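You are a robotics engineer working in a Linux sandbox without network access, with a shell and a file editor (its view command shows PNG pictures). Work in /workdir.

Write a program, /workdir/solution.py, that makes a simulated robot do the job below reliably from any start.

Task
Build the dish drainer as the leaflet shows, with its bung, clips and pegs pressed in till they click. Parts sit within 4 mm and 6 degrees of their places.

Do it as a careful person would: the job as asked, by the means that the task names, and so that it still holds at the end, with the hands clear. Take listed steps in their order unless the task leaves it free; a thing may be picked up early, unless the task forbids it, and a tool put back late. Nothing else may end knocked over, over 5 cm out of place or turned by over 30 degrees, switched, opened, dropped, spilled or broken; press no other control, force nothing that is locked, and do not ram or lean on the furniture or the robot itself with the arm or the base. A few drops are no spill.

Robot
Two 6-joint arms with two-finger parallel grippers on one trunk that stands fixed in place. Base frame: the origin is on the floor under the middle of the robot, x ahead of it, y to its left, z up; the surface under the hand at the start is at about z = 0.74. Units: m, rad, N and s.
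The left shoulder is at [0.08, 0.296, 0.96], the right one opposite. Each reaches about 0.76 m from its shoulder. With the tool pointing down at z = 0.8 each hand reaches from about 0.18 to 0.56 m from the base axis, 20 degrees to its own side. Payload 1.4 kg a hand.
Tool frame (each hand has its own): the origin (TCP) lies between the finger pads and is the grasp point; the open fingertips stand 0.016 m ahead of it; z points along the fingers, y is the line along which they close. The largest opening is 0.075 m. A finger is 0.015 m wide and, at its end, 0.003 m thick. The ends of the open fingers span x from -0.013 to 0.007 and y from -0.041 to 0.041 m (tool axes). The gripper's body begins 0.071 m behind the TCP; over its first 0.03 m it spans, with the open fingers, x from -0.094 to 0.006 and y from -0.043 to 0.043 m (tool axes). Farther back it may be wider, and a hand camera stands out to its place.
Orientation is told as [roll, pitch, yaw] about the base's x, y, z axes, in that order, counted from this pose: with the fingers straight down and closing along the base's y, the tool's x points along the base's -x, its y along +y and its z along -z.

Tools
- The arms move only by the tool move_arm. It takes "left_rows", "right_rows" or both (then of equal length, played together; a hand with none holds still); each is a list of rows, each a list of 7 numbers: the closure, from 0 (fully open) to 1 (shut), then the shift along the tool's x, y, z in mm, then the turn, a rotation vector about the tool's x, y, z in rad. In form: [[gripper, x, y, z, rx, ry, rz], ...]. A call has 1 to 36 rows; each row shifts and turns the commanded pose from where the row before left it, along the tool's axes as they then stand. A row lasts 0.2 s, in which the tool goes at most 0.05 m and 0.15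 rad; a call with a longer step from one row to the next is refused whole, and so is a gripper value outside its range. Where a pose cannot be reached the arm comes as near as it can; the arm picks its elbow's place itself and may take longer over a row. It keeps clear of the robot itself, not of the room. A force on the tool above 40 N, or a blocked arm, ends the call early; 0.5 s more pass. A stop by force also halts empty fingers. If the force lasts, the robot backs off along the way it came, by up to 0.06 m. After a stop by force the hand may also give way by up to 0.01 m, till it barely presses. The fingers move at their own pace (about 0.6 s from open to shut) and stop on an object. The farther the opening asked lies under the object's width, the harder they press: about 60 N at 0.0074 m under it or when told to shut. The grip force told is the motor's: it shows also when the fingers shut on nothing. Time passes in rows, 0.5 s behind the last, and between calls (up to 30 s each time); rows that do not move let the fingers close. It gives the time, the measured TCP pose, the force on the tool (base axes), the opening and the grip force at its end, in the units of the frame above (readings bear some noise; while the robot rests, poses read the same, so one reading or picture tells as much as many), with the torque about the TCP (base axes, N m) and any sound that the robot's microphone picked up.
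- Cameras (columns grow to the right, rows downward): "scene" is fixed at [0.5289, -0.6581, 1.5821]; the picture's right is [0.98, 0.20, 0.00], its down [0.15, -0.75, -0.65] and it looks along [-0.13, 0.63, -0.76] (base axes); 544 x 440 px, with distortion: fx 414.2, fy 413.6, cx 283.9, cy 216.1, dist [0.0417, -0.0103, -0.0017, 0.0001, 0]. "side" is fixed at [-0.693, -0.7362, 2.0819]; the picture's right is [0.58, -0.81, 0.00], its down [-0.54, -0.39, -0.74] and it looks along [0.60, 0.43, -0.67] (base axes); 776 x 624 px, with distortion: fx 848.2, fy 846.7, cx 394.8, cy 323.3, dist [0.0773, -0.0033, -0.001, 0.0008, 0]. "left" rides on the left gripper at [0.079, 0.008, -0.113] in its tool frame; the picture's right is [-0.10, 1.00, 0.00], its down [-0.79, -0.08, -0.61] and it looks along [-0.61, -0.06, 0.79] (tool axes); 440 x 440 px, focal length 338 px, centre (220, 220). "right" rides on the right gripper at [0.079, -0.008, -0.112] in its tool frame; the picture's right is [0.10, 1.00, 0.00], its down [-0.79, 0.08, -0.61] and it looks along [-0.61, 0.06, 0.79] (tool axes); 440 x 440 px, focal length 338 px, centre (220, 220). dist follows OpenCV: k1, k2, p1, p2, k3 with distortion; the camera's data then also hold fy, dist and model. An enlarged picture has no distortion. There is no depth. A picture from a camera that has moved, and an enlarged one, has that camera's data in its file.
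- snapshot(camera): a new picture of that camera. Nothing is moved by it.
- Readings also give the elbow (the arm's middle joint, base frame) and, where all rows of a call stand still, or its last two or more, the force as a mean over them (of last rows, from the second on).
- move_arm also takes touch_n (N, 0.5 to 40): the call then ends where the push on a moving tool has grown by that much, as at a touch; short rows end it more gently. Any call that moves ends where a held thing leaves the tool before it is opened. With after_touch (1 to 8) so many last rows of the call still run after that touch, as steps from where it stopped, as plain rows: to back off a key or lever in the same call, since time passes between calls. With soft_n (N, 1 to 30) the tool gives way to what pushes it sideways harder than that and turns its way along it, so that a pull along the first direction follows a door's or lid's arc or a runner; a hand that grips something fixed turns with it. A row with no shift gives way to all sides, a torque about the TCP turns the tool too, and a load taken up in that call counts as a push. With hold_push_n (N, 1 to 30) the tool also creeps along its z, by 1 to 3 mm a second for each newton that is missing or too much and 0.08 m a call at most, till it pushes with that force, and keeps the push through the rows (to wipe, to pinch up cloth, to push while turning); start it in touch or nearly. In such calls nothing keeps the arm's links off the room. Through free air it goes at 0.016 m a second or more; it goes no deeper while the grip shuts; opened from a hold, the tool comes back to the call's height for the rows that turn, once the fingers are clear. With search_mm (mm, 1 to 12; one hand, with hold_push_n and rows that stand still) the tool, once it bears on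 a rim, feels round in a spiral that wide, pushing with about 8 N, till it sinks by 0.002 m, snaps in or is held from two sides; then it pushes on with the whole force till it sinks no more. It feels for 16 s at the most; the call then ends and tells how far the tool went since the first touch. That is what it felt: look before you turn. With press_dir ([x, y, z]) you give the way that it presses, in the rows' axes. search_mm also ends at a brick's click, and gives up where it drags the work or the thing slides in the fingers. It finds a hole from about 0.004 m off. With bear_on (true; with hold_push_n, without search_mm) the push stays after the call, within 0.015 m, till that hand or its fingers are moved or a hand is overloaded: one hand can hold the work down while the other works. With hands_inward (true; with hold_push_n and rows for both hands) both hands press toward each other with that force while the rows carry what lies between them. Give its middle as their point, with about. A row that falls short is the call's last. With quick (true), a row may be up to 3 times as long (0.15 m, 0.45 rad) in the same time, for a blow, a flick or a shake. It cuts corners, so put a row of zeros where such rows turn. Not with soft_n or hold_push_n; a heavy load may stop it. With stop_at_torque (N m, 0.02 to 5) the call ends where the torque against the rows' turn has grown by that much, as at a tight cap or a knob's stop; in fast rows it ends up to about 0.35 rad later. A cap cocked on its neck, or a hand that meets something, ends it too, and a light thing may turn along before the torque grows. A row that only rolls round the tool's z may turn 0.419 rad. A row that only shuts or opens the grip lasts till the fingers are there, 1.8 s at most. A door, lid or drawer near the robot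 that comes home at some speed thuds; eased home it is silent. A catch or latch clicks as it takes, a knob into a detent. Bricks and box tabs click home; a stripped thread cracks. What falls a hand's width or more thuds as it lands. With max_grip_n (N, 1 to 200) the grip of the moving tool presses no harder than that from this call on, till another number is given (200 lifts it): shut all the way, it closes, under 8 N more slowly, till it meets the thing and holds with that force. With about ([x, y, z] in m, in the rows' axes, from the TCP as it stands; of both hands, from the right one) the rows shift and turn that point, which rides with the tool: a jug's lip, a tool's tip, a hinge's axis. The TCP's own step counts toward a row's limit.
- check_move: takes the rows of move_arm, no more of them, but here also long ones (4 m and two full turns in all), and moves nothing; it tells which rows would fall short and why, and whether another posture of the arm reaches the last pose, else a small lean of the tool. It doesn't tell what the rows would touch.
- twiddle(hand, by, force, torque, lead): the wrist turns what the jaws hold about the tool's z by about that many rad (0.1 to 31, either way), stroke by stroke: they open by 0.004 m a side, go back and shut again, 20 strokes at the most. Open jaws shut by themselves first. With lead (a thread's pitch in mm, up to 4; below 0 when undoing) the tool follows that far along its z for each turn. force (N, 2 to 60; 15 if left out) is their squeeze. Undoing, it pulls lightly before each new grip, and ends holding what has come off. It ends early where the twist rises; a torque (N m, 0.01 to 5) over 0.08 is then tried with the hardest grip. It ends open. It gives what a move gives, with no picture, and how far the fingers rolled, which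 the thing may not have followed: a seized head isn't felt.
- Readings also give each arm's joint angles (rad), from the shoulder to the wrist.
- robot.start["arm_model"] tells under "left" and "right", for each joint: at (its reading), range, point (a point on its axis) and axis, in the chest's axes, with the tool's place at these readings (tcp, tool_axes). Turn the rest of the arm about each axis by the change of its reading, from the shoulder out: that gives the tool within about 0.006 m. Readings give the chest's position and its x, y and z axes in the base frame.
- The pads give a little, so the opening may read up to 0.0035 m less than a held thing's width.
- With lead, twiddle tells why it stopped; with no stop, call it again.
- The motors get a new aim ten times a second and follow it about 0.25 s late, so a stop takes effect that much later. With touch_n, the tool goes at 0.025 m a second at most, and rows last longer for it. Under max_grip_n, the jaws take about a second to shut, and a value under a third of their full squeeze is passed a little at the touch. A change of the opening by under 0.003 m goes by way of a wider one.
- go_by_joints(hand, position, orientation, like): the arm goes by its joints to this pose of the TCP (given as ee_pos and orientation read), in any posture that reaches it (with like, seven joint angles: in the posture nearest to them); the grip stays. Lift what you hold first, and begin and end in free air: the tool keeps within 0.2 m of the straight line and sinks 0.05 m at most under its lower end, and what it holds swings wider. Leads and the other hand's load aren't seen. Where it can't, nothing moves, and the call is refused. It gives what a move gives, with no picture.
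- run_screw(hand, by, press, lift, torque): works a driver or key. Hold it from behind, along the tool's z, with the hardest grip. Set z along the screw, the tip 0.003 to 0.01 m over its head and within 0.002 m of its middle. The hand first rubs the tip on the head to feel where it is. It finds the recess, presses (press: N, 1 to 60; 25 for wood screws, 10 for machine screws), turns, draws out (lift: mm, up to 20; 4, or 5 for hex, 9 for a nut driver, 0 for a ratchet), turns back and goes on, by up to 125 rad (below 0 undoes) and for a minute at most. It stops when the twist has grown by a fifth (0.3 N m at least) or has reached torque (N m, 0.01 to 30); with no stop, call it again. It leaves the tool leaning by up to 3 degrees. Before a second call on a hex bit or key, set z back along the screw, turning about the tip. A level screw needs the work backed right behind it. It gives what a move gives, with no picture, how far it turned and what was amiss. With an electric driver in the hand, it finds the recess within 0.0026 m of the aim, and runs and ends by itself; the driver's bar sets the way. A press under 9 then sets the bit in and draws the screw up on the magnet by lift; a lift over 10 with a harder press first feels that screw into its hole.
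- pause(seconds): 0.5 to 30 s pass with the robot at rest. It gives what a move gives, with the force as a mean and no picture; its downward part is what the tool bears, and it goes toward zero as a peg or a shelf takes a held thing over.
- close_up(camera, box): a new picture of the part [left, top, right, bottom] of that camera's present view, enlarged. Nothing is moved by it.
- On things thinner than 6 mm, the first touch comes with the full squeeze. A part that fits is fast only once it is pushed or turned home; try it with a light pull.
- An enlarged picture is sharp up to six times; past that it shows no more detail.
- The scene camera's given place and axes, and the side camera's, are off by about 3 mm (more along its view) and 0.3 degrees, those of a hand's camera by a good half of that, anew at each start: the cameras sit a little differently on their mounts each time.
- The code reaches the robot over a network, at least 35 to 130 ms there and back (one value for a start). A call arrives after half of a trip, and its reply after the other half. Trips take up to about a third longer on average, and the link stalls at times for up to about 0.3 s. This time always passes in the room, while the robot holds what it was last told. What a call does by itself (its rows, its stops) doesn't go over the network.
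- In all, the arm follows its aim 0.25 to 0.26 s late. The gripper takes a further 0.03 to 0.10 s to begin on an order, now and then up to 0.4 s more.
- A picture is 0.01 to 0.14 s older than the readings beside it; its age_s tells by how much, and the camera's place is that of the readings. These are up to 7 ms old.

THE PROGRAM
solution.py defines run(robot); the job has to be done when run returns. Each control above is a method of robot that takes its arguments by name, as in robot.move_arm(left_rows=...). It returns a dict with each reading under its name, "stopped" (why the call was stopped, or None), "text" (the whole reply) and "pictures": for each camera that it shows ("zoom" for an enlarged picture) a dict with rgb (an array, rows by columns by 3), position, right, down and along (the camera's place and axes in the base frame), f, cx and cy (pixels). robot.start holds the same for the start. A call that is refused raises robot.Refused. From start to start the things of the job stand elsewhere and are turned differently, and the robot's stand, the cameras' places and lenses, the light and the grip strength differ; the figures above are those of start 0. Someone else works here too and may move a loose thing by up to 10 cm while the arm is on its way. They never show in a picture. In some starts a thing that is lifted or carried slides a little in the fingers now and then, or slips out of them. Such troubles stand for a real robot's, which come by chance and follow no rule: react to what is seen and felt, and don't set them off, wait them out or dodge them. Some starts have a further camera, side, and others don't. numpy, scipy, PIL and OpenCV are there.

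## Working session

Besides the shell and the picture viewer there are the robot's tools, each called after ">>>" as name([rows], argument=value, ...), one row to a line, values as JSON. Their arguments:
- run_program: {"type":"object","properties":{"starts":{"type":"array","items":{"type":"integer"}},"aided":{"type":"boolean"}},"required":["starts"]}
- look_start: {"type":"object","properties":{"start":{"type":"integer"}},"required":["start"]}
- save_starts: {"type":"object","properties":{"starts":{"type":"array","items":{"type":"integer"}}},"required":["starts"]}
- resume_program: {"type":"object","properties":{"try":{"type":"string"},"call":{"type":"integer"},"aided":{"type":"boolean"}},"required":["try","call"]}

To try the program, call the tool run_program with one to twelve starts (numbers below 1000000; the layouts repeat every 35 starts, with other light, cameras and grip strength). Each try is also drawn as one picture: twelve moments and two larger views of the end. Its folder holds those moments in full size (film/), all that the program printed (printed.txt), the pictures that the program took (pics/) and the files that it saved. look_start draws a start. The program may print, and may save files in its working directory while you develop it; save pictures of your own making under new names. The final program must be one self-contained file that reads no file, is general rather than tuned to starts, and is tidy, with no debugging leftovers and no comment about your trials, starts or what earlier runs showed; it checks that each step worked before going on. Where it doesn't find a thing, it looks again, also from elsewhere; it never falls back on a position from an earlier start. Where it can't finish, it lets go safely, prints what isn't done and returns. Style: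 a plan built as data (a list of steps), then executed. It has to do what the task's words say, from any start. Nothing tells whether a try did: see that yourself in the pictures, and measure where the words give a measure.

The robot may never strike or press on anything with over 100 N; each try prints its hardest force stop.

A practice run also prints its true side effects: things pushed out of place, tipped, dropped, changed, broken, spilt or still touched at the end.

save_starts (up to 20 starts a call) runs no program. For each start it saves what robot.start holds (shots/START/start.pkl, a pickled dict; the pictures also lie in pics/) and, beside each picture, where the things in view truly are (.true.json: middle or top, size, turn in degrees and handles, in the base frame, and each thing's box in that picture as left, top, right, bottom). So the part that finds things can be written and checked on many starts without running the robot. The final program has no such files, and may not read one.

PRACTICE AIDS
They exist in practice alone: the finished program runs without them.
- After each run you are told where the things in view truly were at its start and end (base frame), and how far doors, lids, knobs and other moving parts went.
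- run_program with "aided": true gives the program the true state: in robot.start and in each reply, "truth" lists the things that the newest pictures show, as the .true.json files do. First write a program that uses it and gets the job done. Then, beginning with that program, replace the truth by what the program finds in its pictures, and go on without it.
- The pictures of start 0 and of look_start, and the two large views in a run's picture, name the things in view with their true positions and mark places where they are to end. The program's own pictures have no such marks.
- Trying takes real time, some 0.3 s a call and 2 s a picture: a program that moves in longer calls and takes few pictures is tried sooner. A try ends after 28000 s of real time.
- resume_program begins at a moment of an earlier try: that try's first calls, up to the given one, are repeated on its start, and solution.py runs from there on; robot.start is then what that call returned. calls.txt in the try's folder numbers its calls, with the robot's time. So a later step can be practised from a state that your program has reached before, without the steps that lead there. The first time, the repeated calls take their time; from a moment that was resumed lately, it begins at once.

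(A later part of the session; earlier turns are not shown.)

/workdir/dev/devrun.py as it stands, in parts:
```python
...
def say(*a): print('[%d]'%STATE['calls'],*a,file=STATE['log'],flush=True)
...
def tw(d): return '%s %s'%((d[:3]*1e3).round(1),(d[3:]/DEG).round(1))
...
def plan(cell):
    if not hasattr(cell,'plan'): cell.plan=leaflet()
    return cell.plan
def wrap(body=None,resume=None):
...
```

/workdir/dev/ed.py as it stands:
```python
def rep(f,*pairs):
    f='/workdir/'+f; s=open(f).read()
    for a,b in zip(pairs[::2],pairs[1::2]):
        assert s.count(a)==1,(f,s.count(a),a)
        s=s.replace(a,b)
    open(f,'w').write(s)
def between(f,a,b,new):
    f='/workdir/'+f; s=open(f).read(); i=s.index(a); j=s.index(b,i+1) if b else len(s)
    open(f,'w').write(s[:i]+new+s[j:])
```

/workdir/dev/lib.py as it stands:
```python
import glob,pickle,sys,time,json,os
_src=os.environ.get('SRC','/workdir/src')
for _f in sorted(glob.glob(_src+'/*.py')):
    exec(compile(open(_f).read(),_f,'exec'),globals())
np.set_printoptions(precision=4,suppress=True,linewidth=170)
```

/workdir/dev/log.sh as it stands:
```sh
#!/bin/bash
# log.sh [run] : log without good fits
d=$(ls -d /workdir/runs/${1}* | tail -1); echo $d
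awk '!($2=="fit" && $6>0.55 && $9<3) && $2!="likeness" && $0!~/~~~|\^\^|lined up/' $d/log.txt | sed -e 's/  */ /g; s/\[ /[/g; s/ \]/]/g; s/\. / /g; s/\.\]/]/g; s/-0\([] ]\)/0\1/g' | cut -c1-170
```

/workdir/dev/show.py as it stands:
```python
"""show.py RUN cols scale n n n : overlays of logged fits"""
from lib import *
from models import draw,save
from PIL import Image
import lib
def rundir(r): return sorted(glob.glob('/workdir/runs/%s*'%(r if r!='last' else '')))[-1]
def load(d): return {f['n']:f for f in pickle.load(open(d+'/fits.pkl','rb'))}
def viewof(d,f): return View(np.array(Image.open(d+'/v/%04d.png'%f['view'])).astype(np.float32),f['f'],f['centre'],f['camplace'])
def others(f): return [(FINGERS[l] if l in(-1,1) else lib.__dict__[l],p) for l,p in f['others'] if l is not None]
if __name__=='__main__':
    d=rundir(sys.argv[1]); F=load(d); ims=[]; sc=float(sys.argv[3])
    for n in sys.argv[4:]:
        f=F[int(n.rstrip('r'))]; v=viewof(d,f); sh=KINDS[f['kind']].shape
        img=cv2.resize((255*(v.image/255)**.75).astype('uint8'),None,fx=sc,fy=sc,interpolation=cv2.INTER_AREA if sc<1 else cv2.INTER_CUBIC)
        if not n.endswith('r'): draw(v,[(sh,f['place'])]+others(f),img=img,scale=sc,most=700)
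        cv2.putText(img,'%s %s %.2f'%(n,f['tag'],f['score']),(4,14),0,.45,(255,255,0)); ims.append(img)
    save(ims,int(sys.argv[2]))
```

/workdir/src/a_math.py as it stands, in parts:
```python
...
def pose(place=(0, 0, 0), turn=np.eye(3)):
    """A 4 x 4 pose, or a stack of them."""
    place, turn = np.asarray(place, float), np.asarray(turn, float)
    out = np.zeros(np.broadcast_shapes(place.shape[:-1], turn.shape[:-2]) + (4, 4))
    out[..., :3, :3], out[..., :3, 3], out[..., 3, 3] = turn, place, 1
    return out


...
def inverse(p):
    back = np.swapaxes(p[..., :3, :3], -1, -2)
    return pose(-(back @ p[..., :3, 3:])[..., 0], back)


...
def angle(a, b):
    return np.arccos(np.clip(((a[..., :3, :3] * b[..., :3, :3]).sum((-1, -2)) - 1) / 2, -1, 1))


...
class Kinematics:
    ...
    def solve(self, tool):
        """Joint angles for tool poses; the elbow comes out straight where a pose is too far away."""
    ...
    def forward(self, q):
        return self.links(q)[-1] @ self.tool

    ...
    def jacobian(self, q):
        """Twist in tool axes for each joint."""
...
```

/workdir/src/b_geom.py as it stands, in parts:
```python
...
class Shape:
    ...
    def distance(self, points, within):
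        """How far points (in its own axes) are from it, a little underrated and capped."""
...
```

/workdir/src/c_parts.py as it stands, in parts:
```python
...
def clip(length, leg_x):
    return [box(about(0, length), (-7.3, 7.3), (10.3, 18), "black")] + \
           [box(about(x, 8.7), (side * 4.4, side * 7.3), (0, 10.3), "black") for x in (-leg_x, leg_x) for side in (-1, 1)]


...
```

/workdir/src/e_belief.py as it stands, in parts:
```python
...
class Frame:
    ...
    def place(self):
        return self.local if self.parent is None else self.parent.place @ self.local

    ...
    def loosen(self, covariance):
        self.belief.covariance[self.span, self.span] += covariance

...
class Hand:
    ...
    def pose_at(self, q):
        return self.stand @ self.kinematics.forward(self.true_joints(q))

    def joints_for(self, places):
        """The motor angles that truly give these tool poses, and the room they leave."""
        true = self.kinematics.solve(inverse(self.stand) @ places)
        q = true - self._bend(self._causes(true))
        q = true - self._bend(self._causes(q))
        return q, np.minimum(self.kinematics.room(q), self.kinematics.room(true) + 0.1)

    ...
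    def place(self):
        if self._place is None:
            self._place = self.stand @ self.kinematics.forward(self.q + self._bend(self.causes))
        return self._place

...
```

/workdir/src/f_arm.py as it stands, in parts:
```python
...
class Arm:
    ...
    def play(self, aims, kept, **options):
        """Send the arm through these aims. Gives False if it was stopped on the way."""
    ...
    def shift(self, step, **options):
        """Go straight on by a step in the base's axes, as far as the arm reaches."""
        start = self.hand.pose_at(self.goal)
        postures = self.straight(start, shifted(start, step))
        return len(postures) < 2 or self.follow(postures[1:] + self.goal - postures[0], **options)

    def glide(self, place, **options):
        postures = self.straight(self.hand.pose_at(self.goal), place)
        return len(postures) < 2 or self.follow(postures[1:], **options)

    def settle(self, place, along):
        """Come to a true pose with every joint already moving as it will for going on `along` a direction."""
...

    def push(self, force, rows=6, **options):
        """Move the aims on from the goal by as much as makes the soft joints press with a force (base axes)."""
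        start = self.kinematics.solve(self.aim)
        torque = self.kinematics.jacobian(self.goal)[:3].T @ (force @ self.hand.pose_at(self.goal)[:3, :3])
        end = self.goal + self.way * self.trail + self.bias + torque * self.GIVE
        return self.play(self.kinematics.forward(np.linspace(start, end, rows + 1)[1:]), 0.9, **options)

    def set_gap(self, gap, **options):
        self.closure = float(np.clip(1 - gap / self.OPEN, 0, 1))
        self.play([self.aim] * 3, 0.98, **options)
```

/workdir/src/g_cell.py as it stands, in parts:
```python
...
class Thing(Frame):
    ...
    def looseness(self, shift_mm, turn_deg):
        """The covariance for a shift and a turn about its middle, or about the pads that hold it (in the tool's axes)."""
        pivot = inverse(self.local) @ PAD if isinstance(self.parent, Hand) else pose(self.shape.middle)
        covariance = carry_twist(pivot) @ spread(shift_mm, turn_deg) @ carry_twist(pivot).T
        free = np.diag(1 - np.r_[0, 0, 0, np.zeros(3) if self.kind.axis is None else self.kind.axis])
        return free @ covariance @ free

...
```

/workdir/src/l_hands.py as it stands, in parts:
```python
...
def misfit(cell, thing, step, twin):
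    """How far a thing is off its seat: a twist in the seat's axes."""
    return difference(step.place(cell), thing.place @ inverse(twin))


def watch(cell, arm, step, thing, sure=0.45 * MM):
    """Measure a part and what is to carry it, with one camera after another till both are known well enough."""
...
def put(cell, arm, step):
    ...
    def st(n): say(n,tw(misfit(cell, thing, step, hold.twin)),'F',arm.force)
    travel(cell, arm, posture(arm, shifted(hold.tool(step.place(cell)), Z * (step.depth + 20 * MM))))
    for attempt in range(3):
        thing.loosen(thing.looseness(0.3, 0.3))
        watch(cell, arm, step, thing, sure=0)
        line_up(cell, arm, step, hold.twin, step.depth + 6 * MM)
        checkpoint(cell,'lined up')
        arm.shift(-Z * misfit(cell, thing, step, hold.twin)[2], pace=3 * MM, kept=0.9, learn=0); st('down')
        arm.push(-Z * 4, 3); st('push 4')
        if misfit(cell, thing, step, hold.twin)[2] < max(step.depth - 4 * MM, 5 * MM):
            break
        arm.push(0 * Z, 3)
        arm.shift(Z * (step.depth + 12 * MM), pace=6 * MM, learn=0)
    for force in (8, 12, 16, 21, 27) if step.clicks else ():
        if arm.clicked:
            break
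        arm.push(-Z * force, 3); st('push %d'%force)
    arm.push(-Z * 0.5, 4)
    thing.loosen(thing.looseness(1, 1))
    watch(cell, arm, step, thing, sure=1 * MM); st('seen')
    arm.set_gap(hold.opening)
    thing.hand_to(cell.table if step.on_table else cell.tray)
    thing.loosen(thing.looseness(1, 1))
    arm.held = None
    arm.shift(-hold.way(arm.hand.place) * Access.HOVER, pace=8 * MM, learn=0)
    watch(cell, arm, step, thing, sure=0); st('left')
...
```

```bash
cd /workdir && dev/log.sh
```

```text
/workdir/runs/015_start0
[163] ===== rod2 left cost 0.9 [0 0 1] lean 15 
[167] fit 136 left rod2 0.59 500 sur 3.3 [-0.5 0.1 1.9] [-0.7 -1.3 -0.1]
[170] at grip [0.4 -0.5 -0.9] [0.3 0.3 0.2]
[171] closed gap 8.9 60.1 [0.6 -1.6 -2.2] [0.1 0.3 0.3]
[173] in hand [-0.6 0.1 2.3] [0 -0.2 -0.1] gap 8.9
[176] fit 143 left side1 0.00 0 sur 0.0 [0 0 0] [0 0 0]
[178] fit 150 side side0 0.00 0 sur 0.0 [0 0 0] [0 0 0]
[178] fit 151 side side1 0.64 461 sur 3.5 [0 -0.7 0.1] [0.1 0 -0.6]
[178] fit 152 side rod2 0.55 388 sur 2.0 [-0.2 0.4 -1.1] [-0.4 0 0.1]
[180] fit 156 left side1 0.00 0 sur 0.0 [0 0 0] [0 0 0]
[181] line up [-1.2 1.2 -1.1] [-0.4 0.2 0.2] sd [0.22 0.34 0.53]
[183] fit 164 left side1 0.00 0 sur 0.0 [0 0 0] [0 0 0]
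[184] line up [-0.4 0.7 -1.3] [0.2 0.2 0.3] sd [0.21 0.33 0.57]
[185] down [-0.1 -1.4 1.4] [0.2 0.2 0.3] F [0.4 -0.2 0.3]
[186] push 4 [-0.8 -1.7 -1.8] [0 0.2 0.1] F [-1.3 1.5 3.2]
[188] fit 172 left side1 0.00 0 sur 0.0 [0 0 0] [0 0 0]
[189] seen [-0.6 -2 -0.3] [-0.2 0.1 0] F [2.8 -1.9 1.7]
[192] fit 181 left side1 0.00 0 sur 0.0 [0 0 0] [0 0 0]
[194] fit 189 side side0 0.00 0 sur 0.0 [0 0 0] [0 0 0]
[194] fit 191 side rod2 0.44 363 sur 0.6 [0.1 -0.1 0.5] [0.2 0 0]
[194] fit 192 side rod2 0.41 377 sur 1.9 [5.8 -1 4.8] [0.2 0 -0.4]
[194] left [-0.4 -1.4 0] [-0.1 0.1 0] F [3 -1.9 -0.9]
[194] CHECKPOINT done
[194] ===== rod3 left cost 0.9 [0 0 1] lean 0 
[201] at grip [1.4 0.7 0.1] [0 0.3 0.4]
[202] closed gap 8.9 60.4 [0.7 0.3 -0.3] [0.2 0.2 0.4]
[204] in hand [-0.7 0.1 0.6] [0 -0.3 -0.2] gap 8.9
[207] fit 200 left side1 0.00 0 sur 0.0 [0 0 0] [0 0 0]
[207] fit 201 left rod3 0.41 290 sur 0.2 [0 0 0] [0 0 0.1]
[207] fit 202 left rod3 0.41 291 sur 0.1 [0 0 -0.1] [-0.2 0 0.1]
[209] fit 208 side side0 0.00 0 sur 0.0 [0 0 0] [0 0 0]
[211] fit 213 left side0 0.00 0 sur 0.0 [0 0 0] [0 0 0]
[211] fit 214 left side1 0.00 0 sur 0.0 [0 0 0] [0 0 0]
[211] fit 215 left rod3 0.42 285 sur 0.5 [0.1 0 -0.1] [0 0 0]
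[211] fit 216 left rod3 0.43 301 sur 1.6 [0.5 2.4 2.9] [0.3 0 0]
[213] fit 222 side side0 0.00 0 sur 0.0 [0 0 0] [0 0 0]
[213] fit 225 side rod3 0.51 336 sur 0.8 [2.3 0.2 1.2] [-1 0 0.6]
[213] line up [-1 0 -1] [-0.1 0.6 0] sd [0.17 0.32 0.45]
[215] fit 228 left side1 0.00 0 sur 0.0 [0 0 0] [0 0 0]
[215] fit 229 left rod3 0.41 288 sur 0.8 [0.1 0.1 -0.3] [0 0 0]
[215] fit 230 left rod3 0.42 294 sur 1.9 [0.6 2.5 2.9] [-3.1 0.1 0.4]
[217] fit 236 side side0 0.00 0 sur 0.0 [0 0 0] [0 0 0]
[217] line up [0.4 -0.6 1.4] [-0.2 0 0] sd [0.15 0.28 0.4]
[218] down [0.3 -1.3 0.3] [-0.2 -0.1 0] F [0 0.1 -0.1]
[219] push 4 [-0.1 -1.8 -0.7] [-0.2 -0.1 0] F [2.1 -1.3 2.7]
[221] fit 240 left side0 0.00 0 sur 0.0 [0 0 0] [0 0 0]
[221] fit 241 left side1 0.00 0 sur 0.0 [0 0 0] [0 0 0]
[221] fit 242 left rod3 0.32 290 sur 0.2 [0.2 0 0] [0 0 0]
[221] fit 243 left rod3 0.21 312 sur 1.4 [-3 0 -2.4] [-1 0 3.3]
[222] fit 247 scene rod3 0.54 139 sur 0.2 [0 0.3 0] [0.1 0 0.1]
[222] fit 248 scene rod3 0.55 137 sur 1.3 [-0.3 2.4 -0.8] [1.1 0 -0.2]
[223] fit 250 side side0 0.00 0 sur 0.0 [0 0 0] [0 0 0]
[223] fit 252 side rod3 0.52 280 sur 0.2 [0.1 -0.1 0.2] [0 0 0]
[223] fit 253 side rod3 0.52 279 sur 1.0 [-1.4 0.4 2.8] [-1.9 -0.1 -1.1]
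[223] seen [0.2 -1.7 0.3] [-0.2 -0.2 0.1] F [-1.3 1.5 1.2]
[226] fit 256 left side1 0.00 0 sur 0.0 [0 0 0] [0 0 0]
[226] fit 257 left rod3 0.39 500 sur 0.8 [0.3 -0.5 0.4] [-0.6 0 -0.1]
[226] fit 258 left rod3 0.38 500 sur 0.7 [0.4 4.4 1.4] [-2.1 0 -0.1]
[228] fit 264 side side0 0.00 0 sur 0.0 [0 0 0] [0 0 0]
[228] fit 266 side rod3 0.52 366 sur 1.4 [0.5 -1 1.4] [0.1 0 -0.1]
[228] fit 267 side rod3 0.47 309 sur 2.0 [8.6 1 2.1] [-1.6 0 -1.2]
[228] left [0.3 -1.5 0.1] [-0.1 -0.1 0] F [0.3 -0.1 0.4]
[228] CHECKPOINT done
[228] ===== rod1 left cost 0.8 [0 0 1] lean 0 
[235] at grip [0.9 -0.1 -0.8] [0.2 0.2 0.2]
[236] closed gap 9.1 60.3 [0.7 -1.4 -1.7] [0.4 0 0.2]
[238] in hand [-0.7 0.1 2] [0 -0.2 -0.1] gap 9.1
[241] fit 274 left side1 0.00 0 sur 0.0 [0 0 0] [0 0 0]
[243] fit 281 side side0 0.00 0 sur 0.0 [0 0 0] [0 0 0]
[245] fit 286 left side0 0.00 0 sur 0.0 [0 0 0] [0 0 0]
[245] fit 287 left side1 0.00 0 sur 0.0 [0 0 0] [0 0 0]
[247] fit 294 side side0 0.00 0 sur 0.0 [0 0 0] [0 0 0]
[247] fit 297 side rod1 0.46 395 sur 2.6 [4.2 6.4 6.4] [2.1 0 1.5]
[247] line up [-1.9 -1.5 -1] [0 0.2 0] sd [0.15 0.27 0.33]
[249] fit 299 left side0 0.00 0 sur 0.0 [0 0 0] [0 0 0]
[249] fit 300 left side1 0.00 0 sur 0.0 [0 0 0] [0 0 0]
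[251] fit 307 side side0 0.00 0 sur 0.0 [0 0 0] [0 0 0]
[251] fit 310 side rod1 0.41 389 sur 3.1 [9 7.6 0.4] [5.4 0.1 4.3]
[251] line up [-1 -0.8 -0.9] [0 0.1 0] sd [0.15 0.26 0.32]
[253] fit 312 left side0 0.00 0 sur 0.0 [0 0 0] [0 0 0]
[253] fit 313 left side1 0.00 0 sur 0.0 [0 0 0] [0 0 0]
[255] fit 320 side side0 0.00 0 sur 0.0 [0 0 0] [0 0 0]
[255] line up [-0.8 -0.3 -0.2] [0 -0.1 0.2] sd [0.14 0.24 0.3]
[256] down [-0.3 -1.5 0.2] [0 -0.1 0.2] F [0.6 0 1.7]
[257] push 4 [-0.4 -2.1 -0.6] [-0.2 -0.2 0.1] F [-0.3 0.6 4.4]
[259] fit 324 left side0 0.00 0 sur 0.0 [0 0 0] [0 0 0]
[259] fit 325 left side1 0.00 0 sur 0.0 [0 0 0] [0 0 0]
[261] fit 332 side side0 0.00 0 sur 0.0 [0 0 0] [0 0 0]
[261] fit 334 side rod1 0.53 336 sur 0.4 [0 -0.2 -0.3] [-0.3 0 0]
[261] fit 335 side rod1 0.50 230 sur 4.6 [10.3 -2.3 -1.6] [-1.1 0.2 -1]
[261] seen [0.2 -1.7 0.2] [-0.2 -0.2 0.1] F [-1 1.7 0.5]
[264] fit 337 left side0 0.51 128 sur 1.3 [0.1 0.1 0.4] [0 0 0]
[264] fit 338 left side0 0.54 124 sur 2.8 [-0.3 -2.6 -1.1] [-1.6 0.5 0.3]
[264] fit 339 left side1 0.00 0 sur 0.0 [0 0 0] [0 0 0]
[266] fit 347 side side0 0.00 0 sur 0.0 [0 0 0] [0 0 0]
[266] fit 349 side rod1 0.55 373 sur 1.4 [0.2 0 1.2] [0.6 0 -0.1]
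[266] fit 350 side rod1 0.43 371 sur 2.0 [6.4 -1 5] [0.2 0 -0.6]
[266] left [0.3 -1.6 0] [-0.2 -0.2 0] F [-0.7 0.1 -1]
[266] CHECKPOINT done
[266] ===== rod4 left cost 0.8 [0 0 1] lean 0 
[273] at grip [1.2 0.2 -0.6] [0 0.2 0.2]
[274] closed gap 8.8 60.4 [1.6 -0.1 -0.8] [0 0.2 0.2]
[276] fit 354 left rod4 0.54 360 sur 0.2 [-0.1 0 0] [0 0 -0.1]
[276] fit 355 left rod4 0.54 357 sur 2.4 [-0.1 -0.3 -0.1] [-0.5 0 0]
[276] in hand [-1.6 0.1 0.8] [0 -0.1 -0.1] gap 8.8
[279] fit 358 left side1 0.00 0 sur 0.0 [0 0 0] [0 0 0]
[281] fit 365 side side0 0.00 0 sur 0.0 [0 0 0] [0 0 0]
[281] fit 368 side rod4 0.60 398 sur 3.0 [1.4 0.3 -1.8] [-0.1 -0.2 0]
[283] fit 371 left side1 0.00 0 sur 0.0 [0 0 0] [0 0 0]
[285] fit 378 side side0 0.00 0 sur 0.0 [0 0 0] [0 0 0]
[285] fit 381 side rod4 0.45 400 sur 2.6 [4.1 6.5 6.3] [2 0 1.8]
[285] line up [-1.6 -0.7 -0.9] [-0.1 0.4 -0.3] sd [0.14 0.26 0.31]
[287] fit 384 left side1 0.00 0 sur 0.0 [0 0 0] [0 0 0]
[289] fit 391 side side0 0.00 0 sur 0.0 [0 0 0] [0 0 0]
[289] line up [-0.4 -0.2 0.8] [-0.2 0.2 0.3] sd [0.13 0.24 0.29]
[290] down [0.1 -0.3 0.1] [0 -0.3 0.2] F [0.3 0.9 0.7]
[291] push 4 [0.1 -0.8 -0.4] [-0.2 -0.2 0.2] F [2.7 -2.2 6.7]
[293] fit 396 left side1 0.00 0 sur 0.0 [0 0 0] [0 0 0]
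[293] fit 397 left rod4 0.54 293 sur 0.1 [0 0 0] [0 0 0]
[293] fit 398 left rod4 0.61 405 sur 4.8 [-7.8 0.1 18] [3.1 0 -0.4]
[295] fit 404 side side0 0.00 0 sur 0.0 [0 0 0] [0 0 0]
[295] fit 406 side rod4 0.54 343 sur 0.4 [0 -0.3 0.1] [-0.2 0 0]
[295] fit 407 side rod4 0.53 337 sur 0.1 [0.1 -0.1 0] [-0.3 0 -0.2]
[295] seen [0.1 -0.7 0.2] [-0.2 -0.3 0.2] F [3.5 -3.3 0.7]
[298] fit 410 left side1 0.00 0 sur 0.0 [0 0 0] [0 0 0]
[298] fit 411 left rod4 0.51 500 sur 0.3 [-0.2 -0.1 0] [0 0 -0.1]
[298] fit 412 left rod4 0.51 500 sur 0.2 [-0.3 -0.7 -0.2] [0.1 0 -0.1]
[300] fit 418 side side0 0.00 0 sur 0.0 [0 0 0] [0 0 0]
[300] fit 420 side rod4 0.53 382 sur 0.5 [0 -0.2 0] [-0.1 0 0]
[300] fit 421 side rod4 0.52 380 sur 1.0 [1.1 -0.9 -1.4] [1.2 0.2 1]
[300] left [0.1 -0.5 0.1] [-0.1 -0.3 0.2] F [-0.7 0.6 -0.2]
[300] CHECKPOINT done
[300] ===== long_clip0 right cost 0.8 [0 0 18] lean 10 
[307] at grip [0.4 -0.3 0.6] [0 -0.2 0]
[308] closed gap 14.0 59.8 [0.1 -0.3 0.1] [0 -0.1 0]
[310] in hand [-0.2 0 0.2] [0.1 0.2 0] gap 14.0
[312] fit 426 right side0 0.55 138 sur 0.7 [0.1 0 -0.1] [0 0 0]
[314] fit 433 side side0 0.00 0 sur 0.0 [0 0 0] [0 0 0]
[314] fit 434 side long_clip0 0.00 0 sur 0.0 [0 0 0] [0 0 0]
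[317] fit 440 scene side0 0.70 226 sur 3.2 [-4.9 0 2.8] [-0.1 2.3 -0.1]
[318] fit 443 side side0 0.00 0 sur 0.0 [0 0 0] [0 0 0]
[318] fit 444 side long_clip0 0.00 0 sur 0.0 [0 0 0] [0 0 0]
[318] line up [0.8 -2.8 0.7] [-1.6 0.1 -1.2] sd [0.37 0.49 0.76]
[320] fit 446 right side0 0.55 294 sur 2.8 [0.1 0.2 0.3] [0.3 0 0.4]
[321] line up [0.3 0.7 -0.1] [-0.1 0.1 -0.3] sd [0.15 0.19 0.36]
[322] down [-0.4 0.3 10.4] [-0.1 0.1 -0.3] F [0.4 0.2 6]
[323] push 4 [-0.3 -0.7 9.4] [-0.3 -0.6 -0.3] F [-4.8 -2.8 9.4]
[326] fit 453 right side0 0.52 151 sur 1.3 [0 0.3 0.1] [0.2 0 0.1]
[327] fit 457 scene side0 0.70 317 sur 3.1 [-3.7 0.1 2.6] [-0.1 1.9 0]
[328] fit 460 side side0 0.00 0 sur 0.0 [0 0 0] [0 0 0]
[328] fit 461 side long_clip0 0.00 0 sur 0.0 [0 0 0] [0 0 0]
[330] fit 463 right side0 0.59 291 sur 3.8 [0.1 1.1 0] [0.8 0 0.5]
[331] fit 467 scene side0 0.67 289 sur 3.0 [-4.9 0 4.5] [0 2.1 0]
[331] line up [-0.2 0.1 0.9] [-0.9 -0.1 -0.4] sd [0.34 0.4 0.71]
[332] down [-1.4 -0.6 10.1] [-1.3 0.3 -0.9] F [-0.8 0.2 6.7]
[333] push 4 [-1.3 -0.4 9.5] [-1.1 0.2 -0.9] F [-0.8 0.3 9.9]
[336] fit 470 right side0 0.60 151 sur 3.4 [-0.2 1.1 -0.9] [-0.2 0.1 0.3]
[337] fit 473 scene side0 0.62 293 sur 3.3 [0.1 0.1 1.7] [0 -0.1 0]
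[338] fit 476 side side0 0.00 0 sur 0.0 [0 0 0] [0 0 0]
[338] fit 477 side long_clip0 0.00 0 sur 0.0 [0 0 0] [0 0 0]
[340] fit 479 right side0 0.30 328 sur 1.1 [0 0.2 0] [0 0 0.1]
[341] fit 483 scene side0 0.51 278 sur 1.8 [-0.7 0 0.1] [0.1 -0.2 -0.1]
[342] fit 487 side side0 0.00 0 sur 0.0 [0 0 0] [0 0 0]
[342] fit 488 side long_clip0 0.00 0 sur 0.0 [0 0 0] [0 0 0]
[342] line up [1.3 -1.8 0.8] [2 0 0.9] sd [0.57 1 1.33]
[345] line up [0.9 0.9 -0.6] [-0.4 -0.4 -0.8] sd [0.15 0.18 0.32]
[346] down [-0.7 1.2 9.8] [-0.7 -0.1 -0.7] F [-0.6 -1.1 5.9]
[347] push 4 [-1.2 0.3 9.2] [-0.8 -0.2 -0.6] F [-2.2 -1.4 10.2]
[350] push 8 [-6.2 -4.3 10.5] [-1.7 1.3 -0.7] F [-3 -2.4 1.9]
[351] push 12 [-7 -3.6 10] [-1.9 1.3 -0.6] F [-3.1 -1.8 5.9]
[352] push 16 [-7.5 -2.9 9.2] [-2 1.3 -0.5] F [-1 -1.3 10.3]
[353] push 21 [-7.1 -4.4 8.4] [-2 1.2 -0.8] F [-3.3 -1.4 13.4]
[354] push 27 [-7.8 -3.4 7.6] [-2.6 1 -0.4] F [-2.6 -2.1 20.4]
[356] fit 496 right side0 0.65 114 sur 4.3 [0.5 -0.9 0.1] [0.3 0 -0.1]
[356] seen [-3.5 2.8 16.5] [-1.4 0.3 -0.4] F [-4.6 -1.9 -0.3]
[359] fit 499 right side0 0.69 287 sur 5.2 [1 -0.7 -1.1] [0.4 0 -0.1]
[359] fit 500 right long_clip0 0.43 500 sur 0.3 [0.1 -0.3 0] [0.1 0.2 0.1]
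[359] fit 501 right long_clip0 0.46 414 sur 3.0 [9 -6.3 -3.5] [2.3 1.2 0.2]
[360] fit 503 scene side0 0.46 430 sur 1.2 [0.1 -0.1 -0.2] [0 0 0]
[360] fit 505 scene long_clip0 0.46 500 sur 2.0 [1.6 0.2 0.4] [0 -0.4 0]
[360] fit 506 scene long_clip0 0.64 500 sur 4.5 [1.8 1.2 -3.3] [-13.9 -0.9 -0.6]
[361] fit 508 side side0 0.00 0 sur 0.0 [0 0 0] [0 0 0]
[361] fit 509 side long_clip0 0.00 0 sur 0.0 [0 0 0] [0 0 0]
[361] left [-1.2 3.9 15.3] [-17.3 -0.5 -0.4] F [1.2 0.8 0.1]
Traceback (most recent call last):
 File "solution.py", line 6, in run
 for i,step in enumerate(PL[:9]): carry_out(cell,step,PL[i+1:])
 File "/workdir/src/l_hands.py", line 149, in carry_out
 raise Trouble("not seated")
lib.Trouble: not seated
[361] CHECKPOINT end
[361] real time 504 cpu 50
```

```bash
cd /workdir/dev && cat > log.sh <<'EOF'
#!/bin/bash
# log.sh [run] [f]: log without fits (f: with poor fits)
d=$(ls -d /workdir/runs/${1}* | tail -1); echo $d
awk -v F="$2" '!($2=="fit" && (F=="" || $7==0 || ($6>0.5 && $9<3))) && $2!="likeness" && $0!~/~~~|\^\^|lined up/' $d/log.txt | sed -e 's/  */ /g; s/\[ /[/g; s/ \]/]/g; s/\. / /g; s/\.\]/]/g; s/-0\([] ]\)/0\1/g' | cut -c1-170
EOF
python3 show.py 015 3 1 446r 447 440
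cat > ../solution.py <<'EOF'
import sys; sys.path.insert(0,'/workdir/dev')
from devrun import *
@wrap(resume=('015',321))
def run(cell):
    step=plan(cell)[7]; arm=cell.arms[1]; thing=arm.held
    twin=min(thing.kind.twins,key=lambda t:angle(step.place(cell)@t,thing.place))
    def st(n): say(n,tw(misfit(cell, thing, step, twin)),'F',arm.force)
    arm.shift(-Z*7*MM, pace=3 * MM, kept=0.9, learn=0); st('down')
    for f in (3,6,9,12,15,18,21,24,27,30):
        arm.push(-Z*f,2); st(f)
        if f in (3,15): watch(cell,arm,step,thing,0); st('seen')
        if arm.clicked: break
    arm.push(-Z,4); watch(cell,arm,step,thing,0); st('seen')
EOF
```

```text
(no output)
```

View /workdir/pics/m.png

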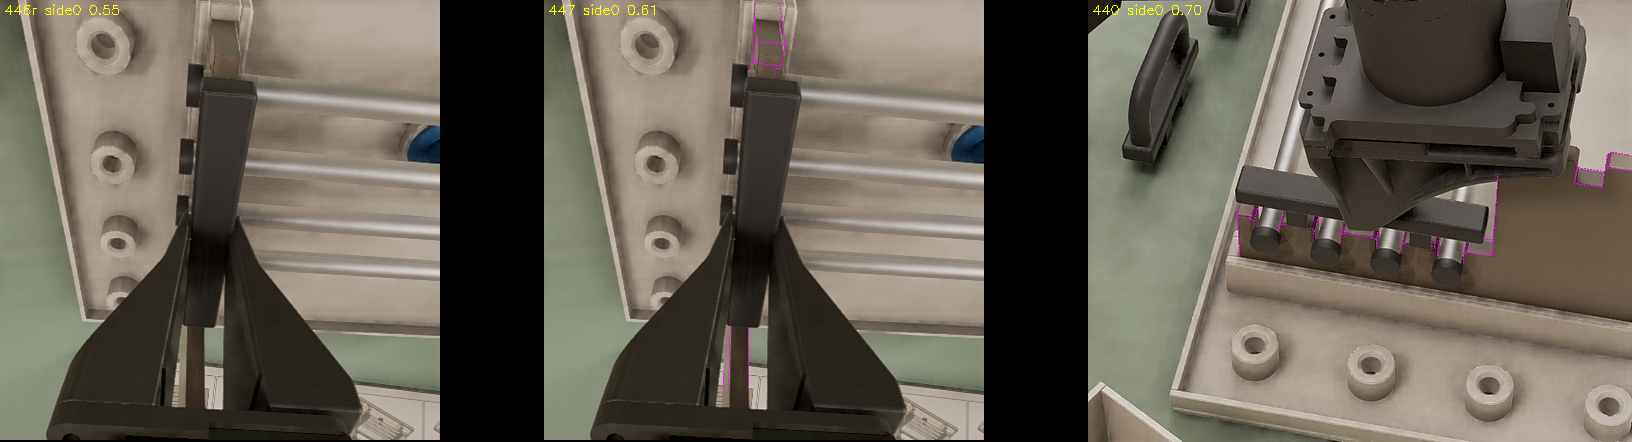

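>>> resume_program(try="runs/015_start0", call=321)

```text
start 0: the program ran to its end; ended at 503 s after 21 calls; force stops 0; side effects: dr strip1 is still touched; picture: runs/016_start0/film.png
truly, at the start (base frame, m): rack side middle [0.535, -0.256, 0.808], turned -94.0 degrees; rack side middle [0.53, -0.321, 0.808], turned -94.0 degrees; rack rod middle [0.28, 0.392, 0.761], turned -81.0 degrees; rack rod middle [0.319, 0.398, 0.761], turned -81.0 degrees; rack rod middle [0.359, 0.404, 0.761], turned -81.0 degrees; rack rod middle [0.397, 0.41, 0.761], turned -81.0 degrees; rack rod middle [0.438, 0.416, 0.761], turned -81.0 degrees; rack rod middle [0.566, 0.386, 0.746], turned -91.0 degrees; rack rod middle [0.517, 0.428, 0.761], turned -81.0 degrees; cutlery pot middle [0.343, -0.243, 0.79], turned -28.0 degrees; pot divider middle [0.366, -0.37, 0.798], turned -94.0 degrees; drain bung middle [0.3, -0.131, 0.752], turned -123.0 degrees; long clip middle [0.249, 0.167, 0.749], turned 33.0 degrees; handle clip middle [0.328, 0.103, 0.765], turned 0.0 degrees; long clip middle [0.246, 0.001, 0.749], turned -12.0 degrees; handle clip middle [0.311, 0.016, 0.765], turned -3.0 degrees
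truly, at the end (base frame, m): rack side middle [0.46, -0.07, 0.805], turned -90.0 degrees; rack side middle [0.46, 0.14, 0.805], turned -90.0 degrees; rack rod middle [0.28, 0.392, 0.761], turned -81.0 degrees; rack rod middle [0.409, 0.034, 0.787], turned 90.0 degrees; rack rod middle [0.461, 0.034, 0.787], turned 90.0 degrees; rack rod middle [0.435, 0.034, 0.787], turned 90.0 degrees; rack rod middle [0.383, 0.034, 0.787], turned 90.0 degrees; rack rod middle [0.566, 0.386, 0.746], turned -91.0 degrees; rack rod middle [0.517, 0.428, 0.761], turned -81.0 degrees; cutlery pot middle [0.343, -0.243, 0.79], turned -28.0 degrees; pot divider middle [0.366, -0.37, 0.798], turned -94.0 degrees; drain bung middle [0.415, 0.035, 0.758], turned 87.0 degrees; long clip middle [0.249, 0.167, 0.749], turned 33.0 degrees; handle clip middle [0.328, 0.103, 0.765], turned 0.0 degrees; long clip middle [0.422, -0.07, 0.803], turned -89.0 degrees; handle clip middle [0.311, 0.016, 0.765], turned -3.0 degrees
```

```bash
cd /workdir && dev/log.sh
```

```text
/workdir/runs/016_start0
[322] down [-0.5 0.2 10.8] [-0.1 0.1 -0.3] F [0.5 0.1 2.5]
[323] 3 [-0.5 -0.1 10.3] [-0.4 -0.1 -0.2] F [1.9 1.1 6]
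[326] seen [-0.5 0.3 11.2] [1.5 -0.1 0.9] F [1.9 1.1 6]
[327] 6 [-0.7 0.4 10.2] [1.2 -0.2 0.7] F [-2 -1.6 8.3]
[328] 9 [-0.4 -0.1 10] [1.3 -0.3 0.7] F [-0.6 -0.5 10]
[329] 12 [-0.5 -0.5 9.5] [1.1 -0.3 0.8] F [-1.6 -0.2 13.3]
[330] 15 [-1.2 -0.4 8.9] [0.8 -0.5 0.8] F [-2.7 -0.3 15.4]
[333] seen [0 1 10] [0.8 -0.8 0.7] F [-2.7 -0.3 15.4]
[334] 18 [0.6 -0.7 9.4] [0.8 -0.9 0.6] F [-0.2 0.2 19.2]
[335] 21 [-0.1 0.2 8.9] [0.4 -0.9 0.8] F [-0.1 -0.5 20.3]
[336] 24 [-1 -2.1 7.1] [0.3 -0.7 0.7] F [-1.6 0 24.6]
[337] 27 [-1.6 -3 6.1] [-0.3 -0.7 0.7] F [-1.2 -0.9 27.4]
[338] 30 [-3 -4.2 1.8] [-0.7 -0.3 1] F [-0.4 0.9 28.5]
[342] seen [0.7 1 10.2] [1.1 -1.3 0.9] F [-2.8 -1.4 1.8]
[342] CHECKPOINT end
[342] real time 49 cpu 3
```

```bash
cd /workdir/dev && python3 - <<'EOF'
from ed import *
between('src/f_arm.py','    def push(self','    def set_gap','''    def push(self, force, place=None, rows=3):
        """Aim beyond the goal, or a new one, by as much as makes the soft joints press with a force (base axes)."""
        if place is not None:
            goal = self.hand.joints_for(place)[0]
            self.way, self.goal = np.clip(self.way + (goal - self.goal) / (0.15 * DEG), -1, 1), goal
        torque = self.kinematics.jacobian(self.goal)[:3].T @ (force @ self.hand.pose_at(self.goal)[:3, :3])
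        ends = np.array([self.kinematics.solve(self.aim), self.goal + self.way * self.trail + self.bias + torque * self.GIVE])
        tools = self.kinematics.forward(ends)
        rows = max(rows, int(max(distance(*tools) / 0.02, angle(*tools) / 0.08)) + 1)
        return self.play(self.kinematics.forward(np.linspace(*ends, rows + 1)[1:]), 0.9)

''')
rep('src/l_hands.py','-Z * 4, 3)','-Z * 4)','0 * Z, 3)','0 * Z)','-Z * force, 3)','-Z * force)','-Z * 0.5, 4)','-Z * 0.5)')
EOF
cat > ../solution.py <<'EOF'
import sys; sys.path.insert(0,'/workdir/dev')
from devrun import *
@wrap(resume=('015',321))
def run(cell):
    step=plan(cell)[7]; arm=cell.arms[1]; thing=arm.held
    twin=min(thing.kind.twins,key=lambda t:angle(step.place(cell)@t,thing.place))
    def st(n): say(n,tw(misfit(cell, thing, step, twin)),'F',arm.force)
    seat=step.place(cell); d=seat[:3,1]
    def at(y,z,roll): return seat@pose(np.array([0,y,z])*MM,rot(X*roll*DEG))@twin@inverse(thing.local)
    arm.settle(at(-2,17,12),-Z); watch(cell,arm,step,thing,1); st('tilted')
    arm.glide(at(-2,10,12),pace=3*MM,kept=.9,learn=0); st('down')
    arm.push(-Z*2); st('rest')
    arm.push(-Z*2+d*4,at(0,9,12),5); st('drag')
    arm.push(-Z*4+d*3,at(0,7,0),6); st('right')
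    arm.push(-Z*5,at(0,4,0),3); st('in')
    for f in (8,12,16,20,24):
        if arm.clicked: break
        arm.push(-Z*f,at(0,0,0),2); st(f)
    arm.push(-Z,None,4); thing.loosen(thing.looseness(1,1)); watch(cell,arm,step,thing,0); st('seen')
EOF
```

```text
(no output)
```

>>> resume_program(try="runs/015_start0", call=321)

```text
start 0: the program ran to its end; ended at 500 s after 11 calls; force stops 0; side effects: dr strip1 is still touched; picture: runs/017_start0/film.png
truly, at the start (base frame, m): rack side middle [0.535, -0.256, 0.808], turned -94.0 degrees; rack side middle [0.53, -0.321, 0.808], turned -94.0 degrees; rack rod middle [0.28, 0.392, 0.761], turned -81.0 degrees; rack rod middle [0.319, 0.398, 0.761], turned -81.0 degrees; rack rod middle [0.359, 0.404, 0.761], turned -81.0 degrees; rack rod middle [0.397, 0.41, 0.761], turned -81.0 degrees; rack rod middle [0.438, 0.416, 0.761], turned -81.0 degrees; rack rod middle [0.566, 0.386, 0.746], turned -91.0 degrees; rack rod middle [0.517, 0.428, 0.761], turned -81.0 degrees; cutlery pot middle [0.343, -0.243, 0.79], turned -28.0 degrees; pot divider middle [0.366, -0.37, 0.798], turned -94.0 degrees; drain bung middle [0.3, -0.131, 0.752], turned -123.0 degrees; long clip middle [0.249, 0.167, 0.749], turned 33.0 degrees; handle clip middle [0.328, 0.103, 0.765], turned 0.0 degrees; long clip middle [0.246, 0.001, 0.749], turned -12.0 degrees; handle clip middle [0.311, 0.016, 0.765], turned -3.0 degrees
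truly, at the end (base frame, m): rack side middle [0.459, -0.07, 0.805], turned -90.0 degrees; rack side middle [0.459, 0.14, 0.805], turned -90.0 degrees; rack rod middle [0.28, 0.392, 0.761], turned -81.0 degrees; rack rod middle [0.409, 0.033, 0.787], turned 90.0 degrees; rack rod middle [0.46, 0.033, 0.787], turned 90.0 degrees; rack rod middle [0.434, 0.033, 0.787], turned 90.0 degrees; rack rod middle [0.382, 0.034, 0.787], turned 90.0 degrees; rack rod middle [0.566, 0.386, 0.746], turned -91.0 degrees; rack rod middle [0.517, 0.428, 0.761], turned -81.0 degrees; cutlery pot middle [0.343, -0.243, 0.79], turned -28.0 degrees; pot divider middle [0.366, -0.37, 0.798], turned -94.0 degrees; drain bung middle [0.415, 0.035, 0.758], turned 87.0 degrees; long clip middle [0.249, 0.167, 0.749], turned 33.0 degrees; handle clip middle [0.328, 0.103, 0.765], turned 0.0 degrees; long clip middle [0.421, -0.071, 0.795], turned -89.0 degrees; handle clip middle [0.311, 0.016, 0.765], turned -3.0 degrees
```

```bash
cd /workdir && dev/log.sh
```

```text
/workdir/runs/017_start0
[323] tilted [-0.3 -2.9 17.8] [13 1 1.3] F [-0.3 -0.4 -0.2]
[324] down [-1.1 -2.2 10.8] [13 1.1 1.3] F [0.6 0 1.8]
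[325] rest [-1.3 -2.1 10.5] [13 1 0.9] F [-2.6 -1.2 3]
[326] drag [-1.3 3.1 10.4] [13.8 1.1 0.6] F [1 -3 1.2]
[327] right [-2.3 2.7 3.9] [1.6 1.1 0.8] F [-1.9 -3.3 1.1]
[328] >> ['heard: snap']
[328] in [-2.3 -0.8 2.2] [0.5 1 0.9] F [-0.8 0 6.2]
[332] seen [-0.1 0.6 1.4] [1.3 0.1 0.5] F [-0.6 -0.6 0.6]
[332] CHECKPOINT end
[332] real time 30 cpu 2
```

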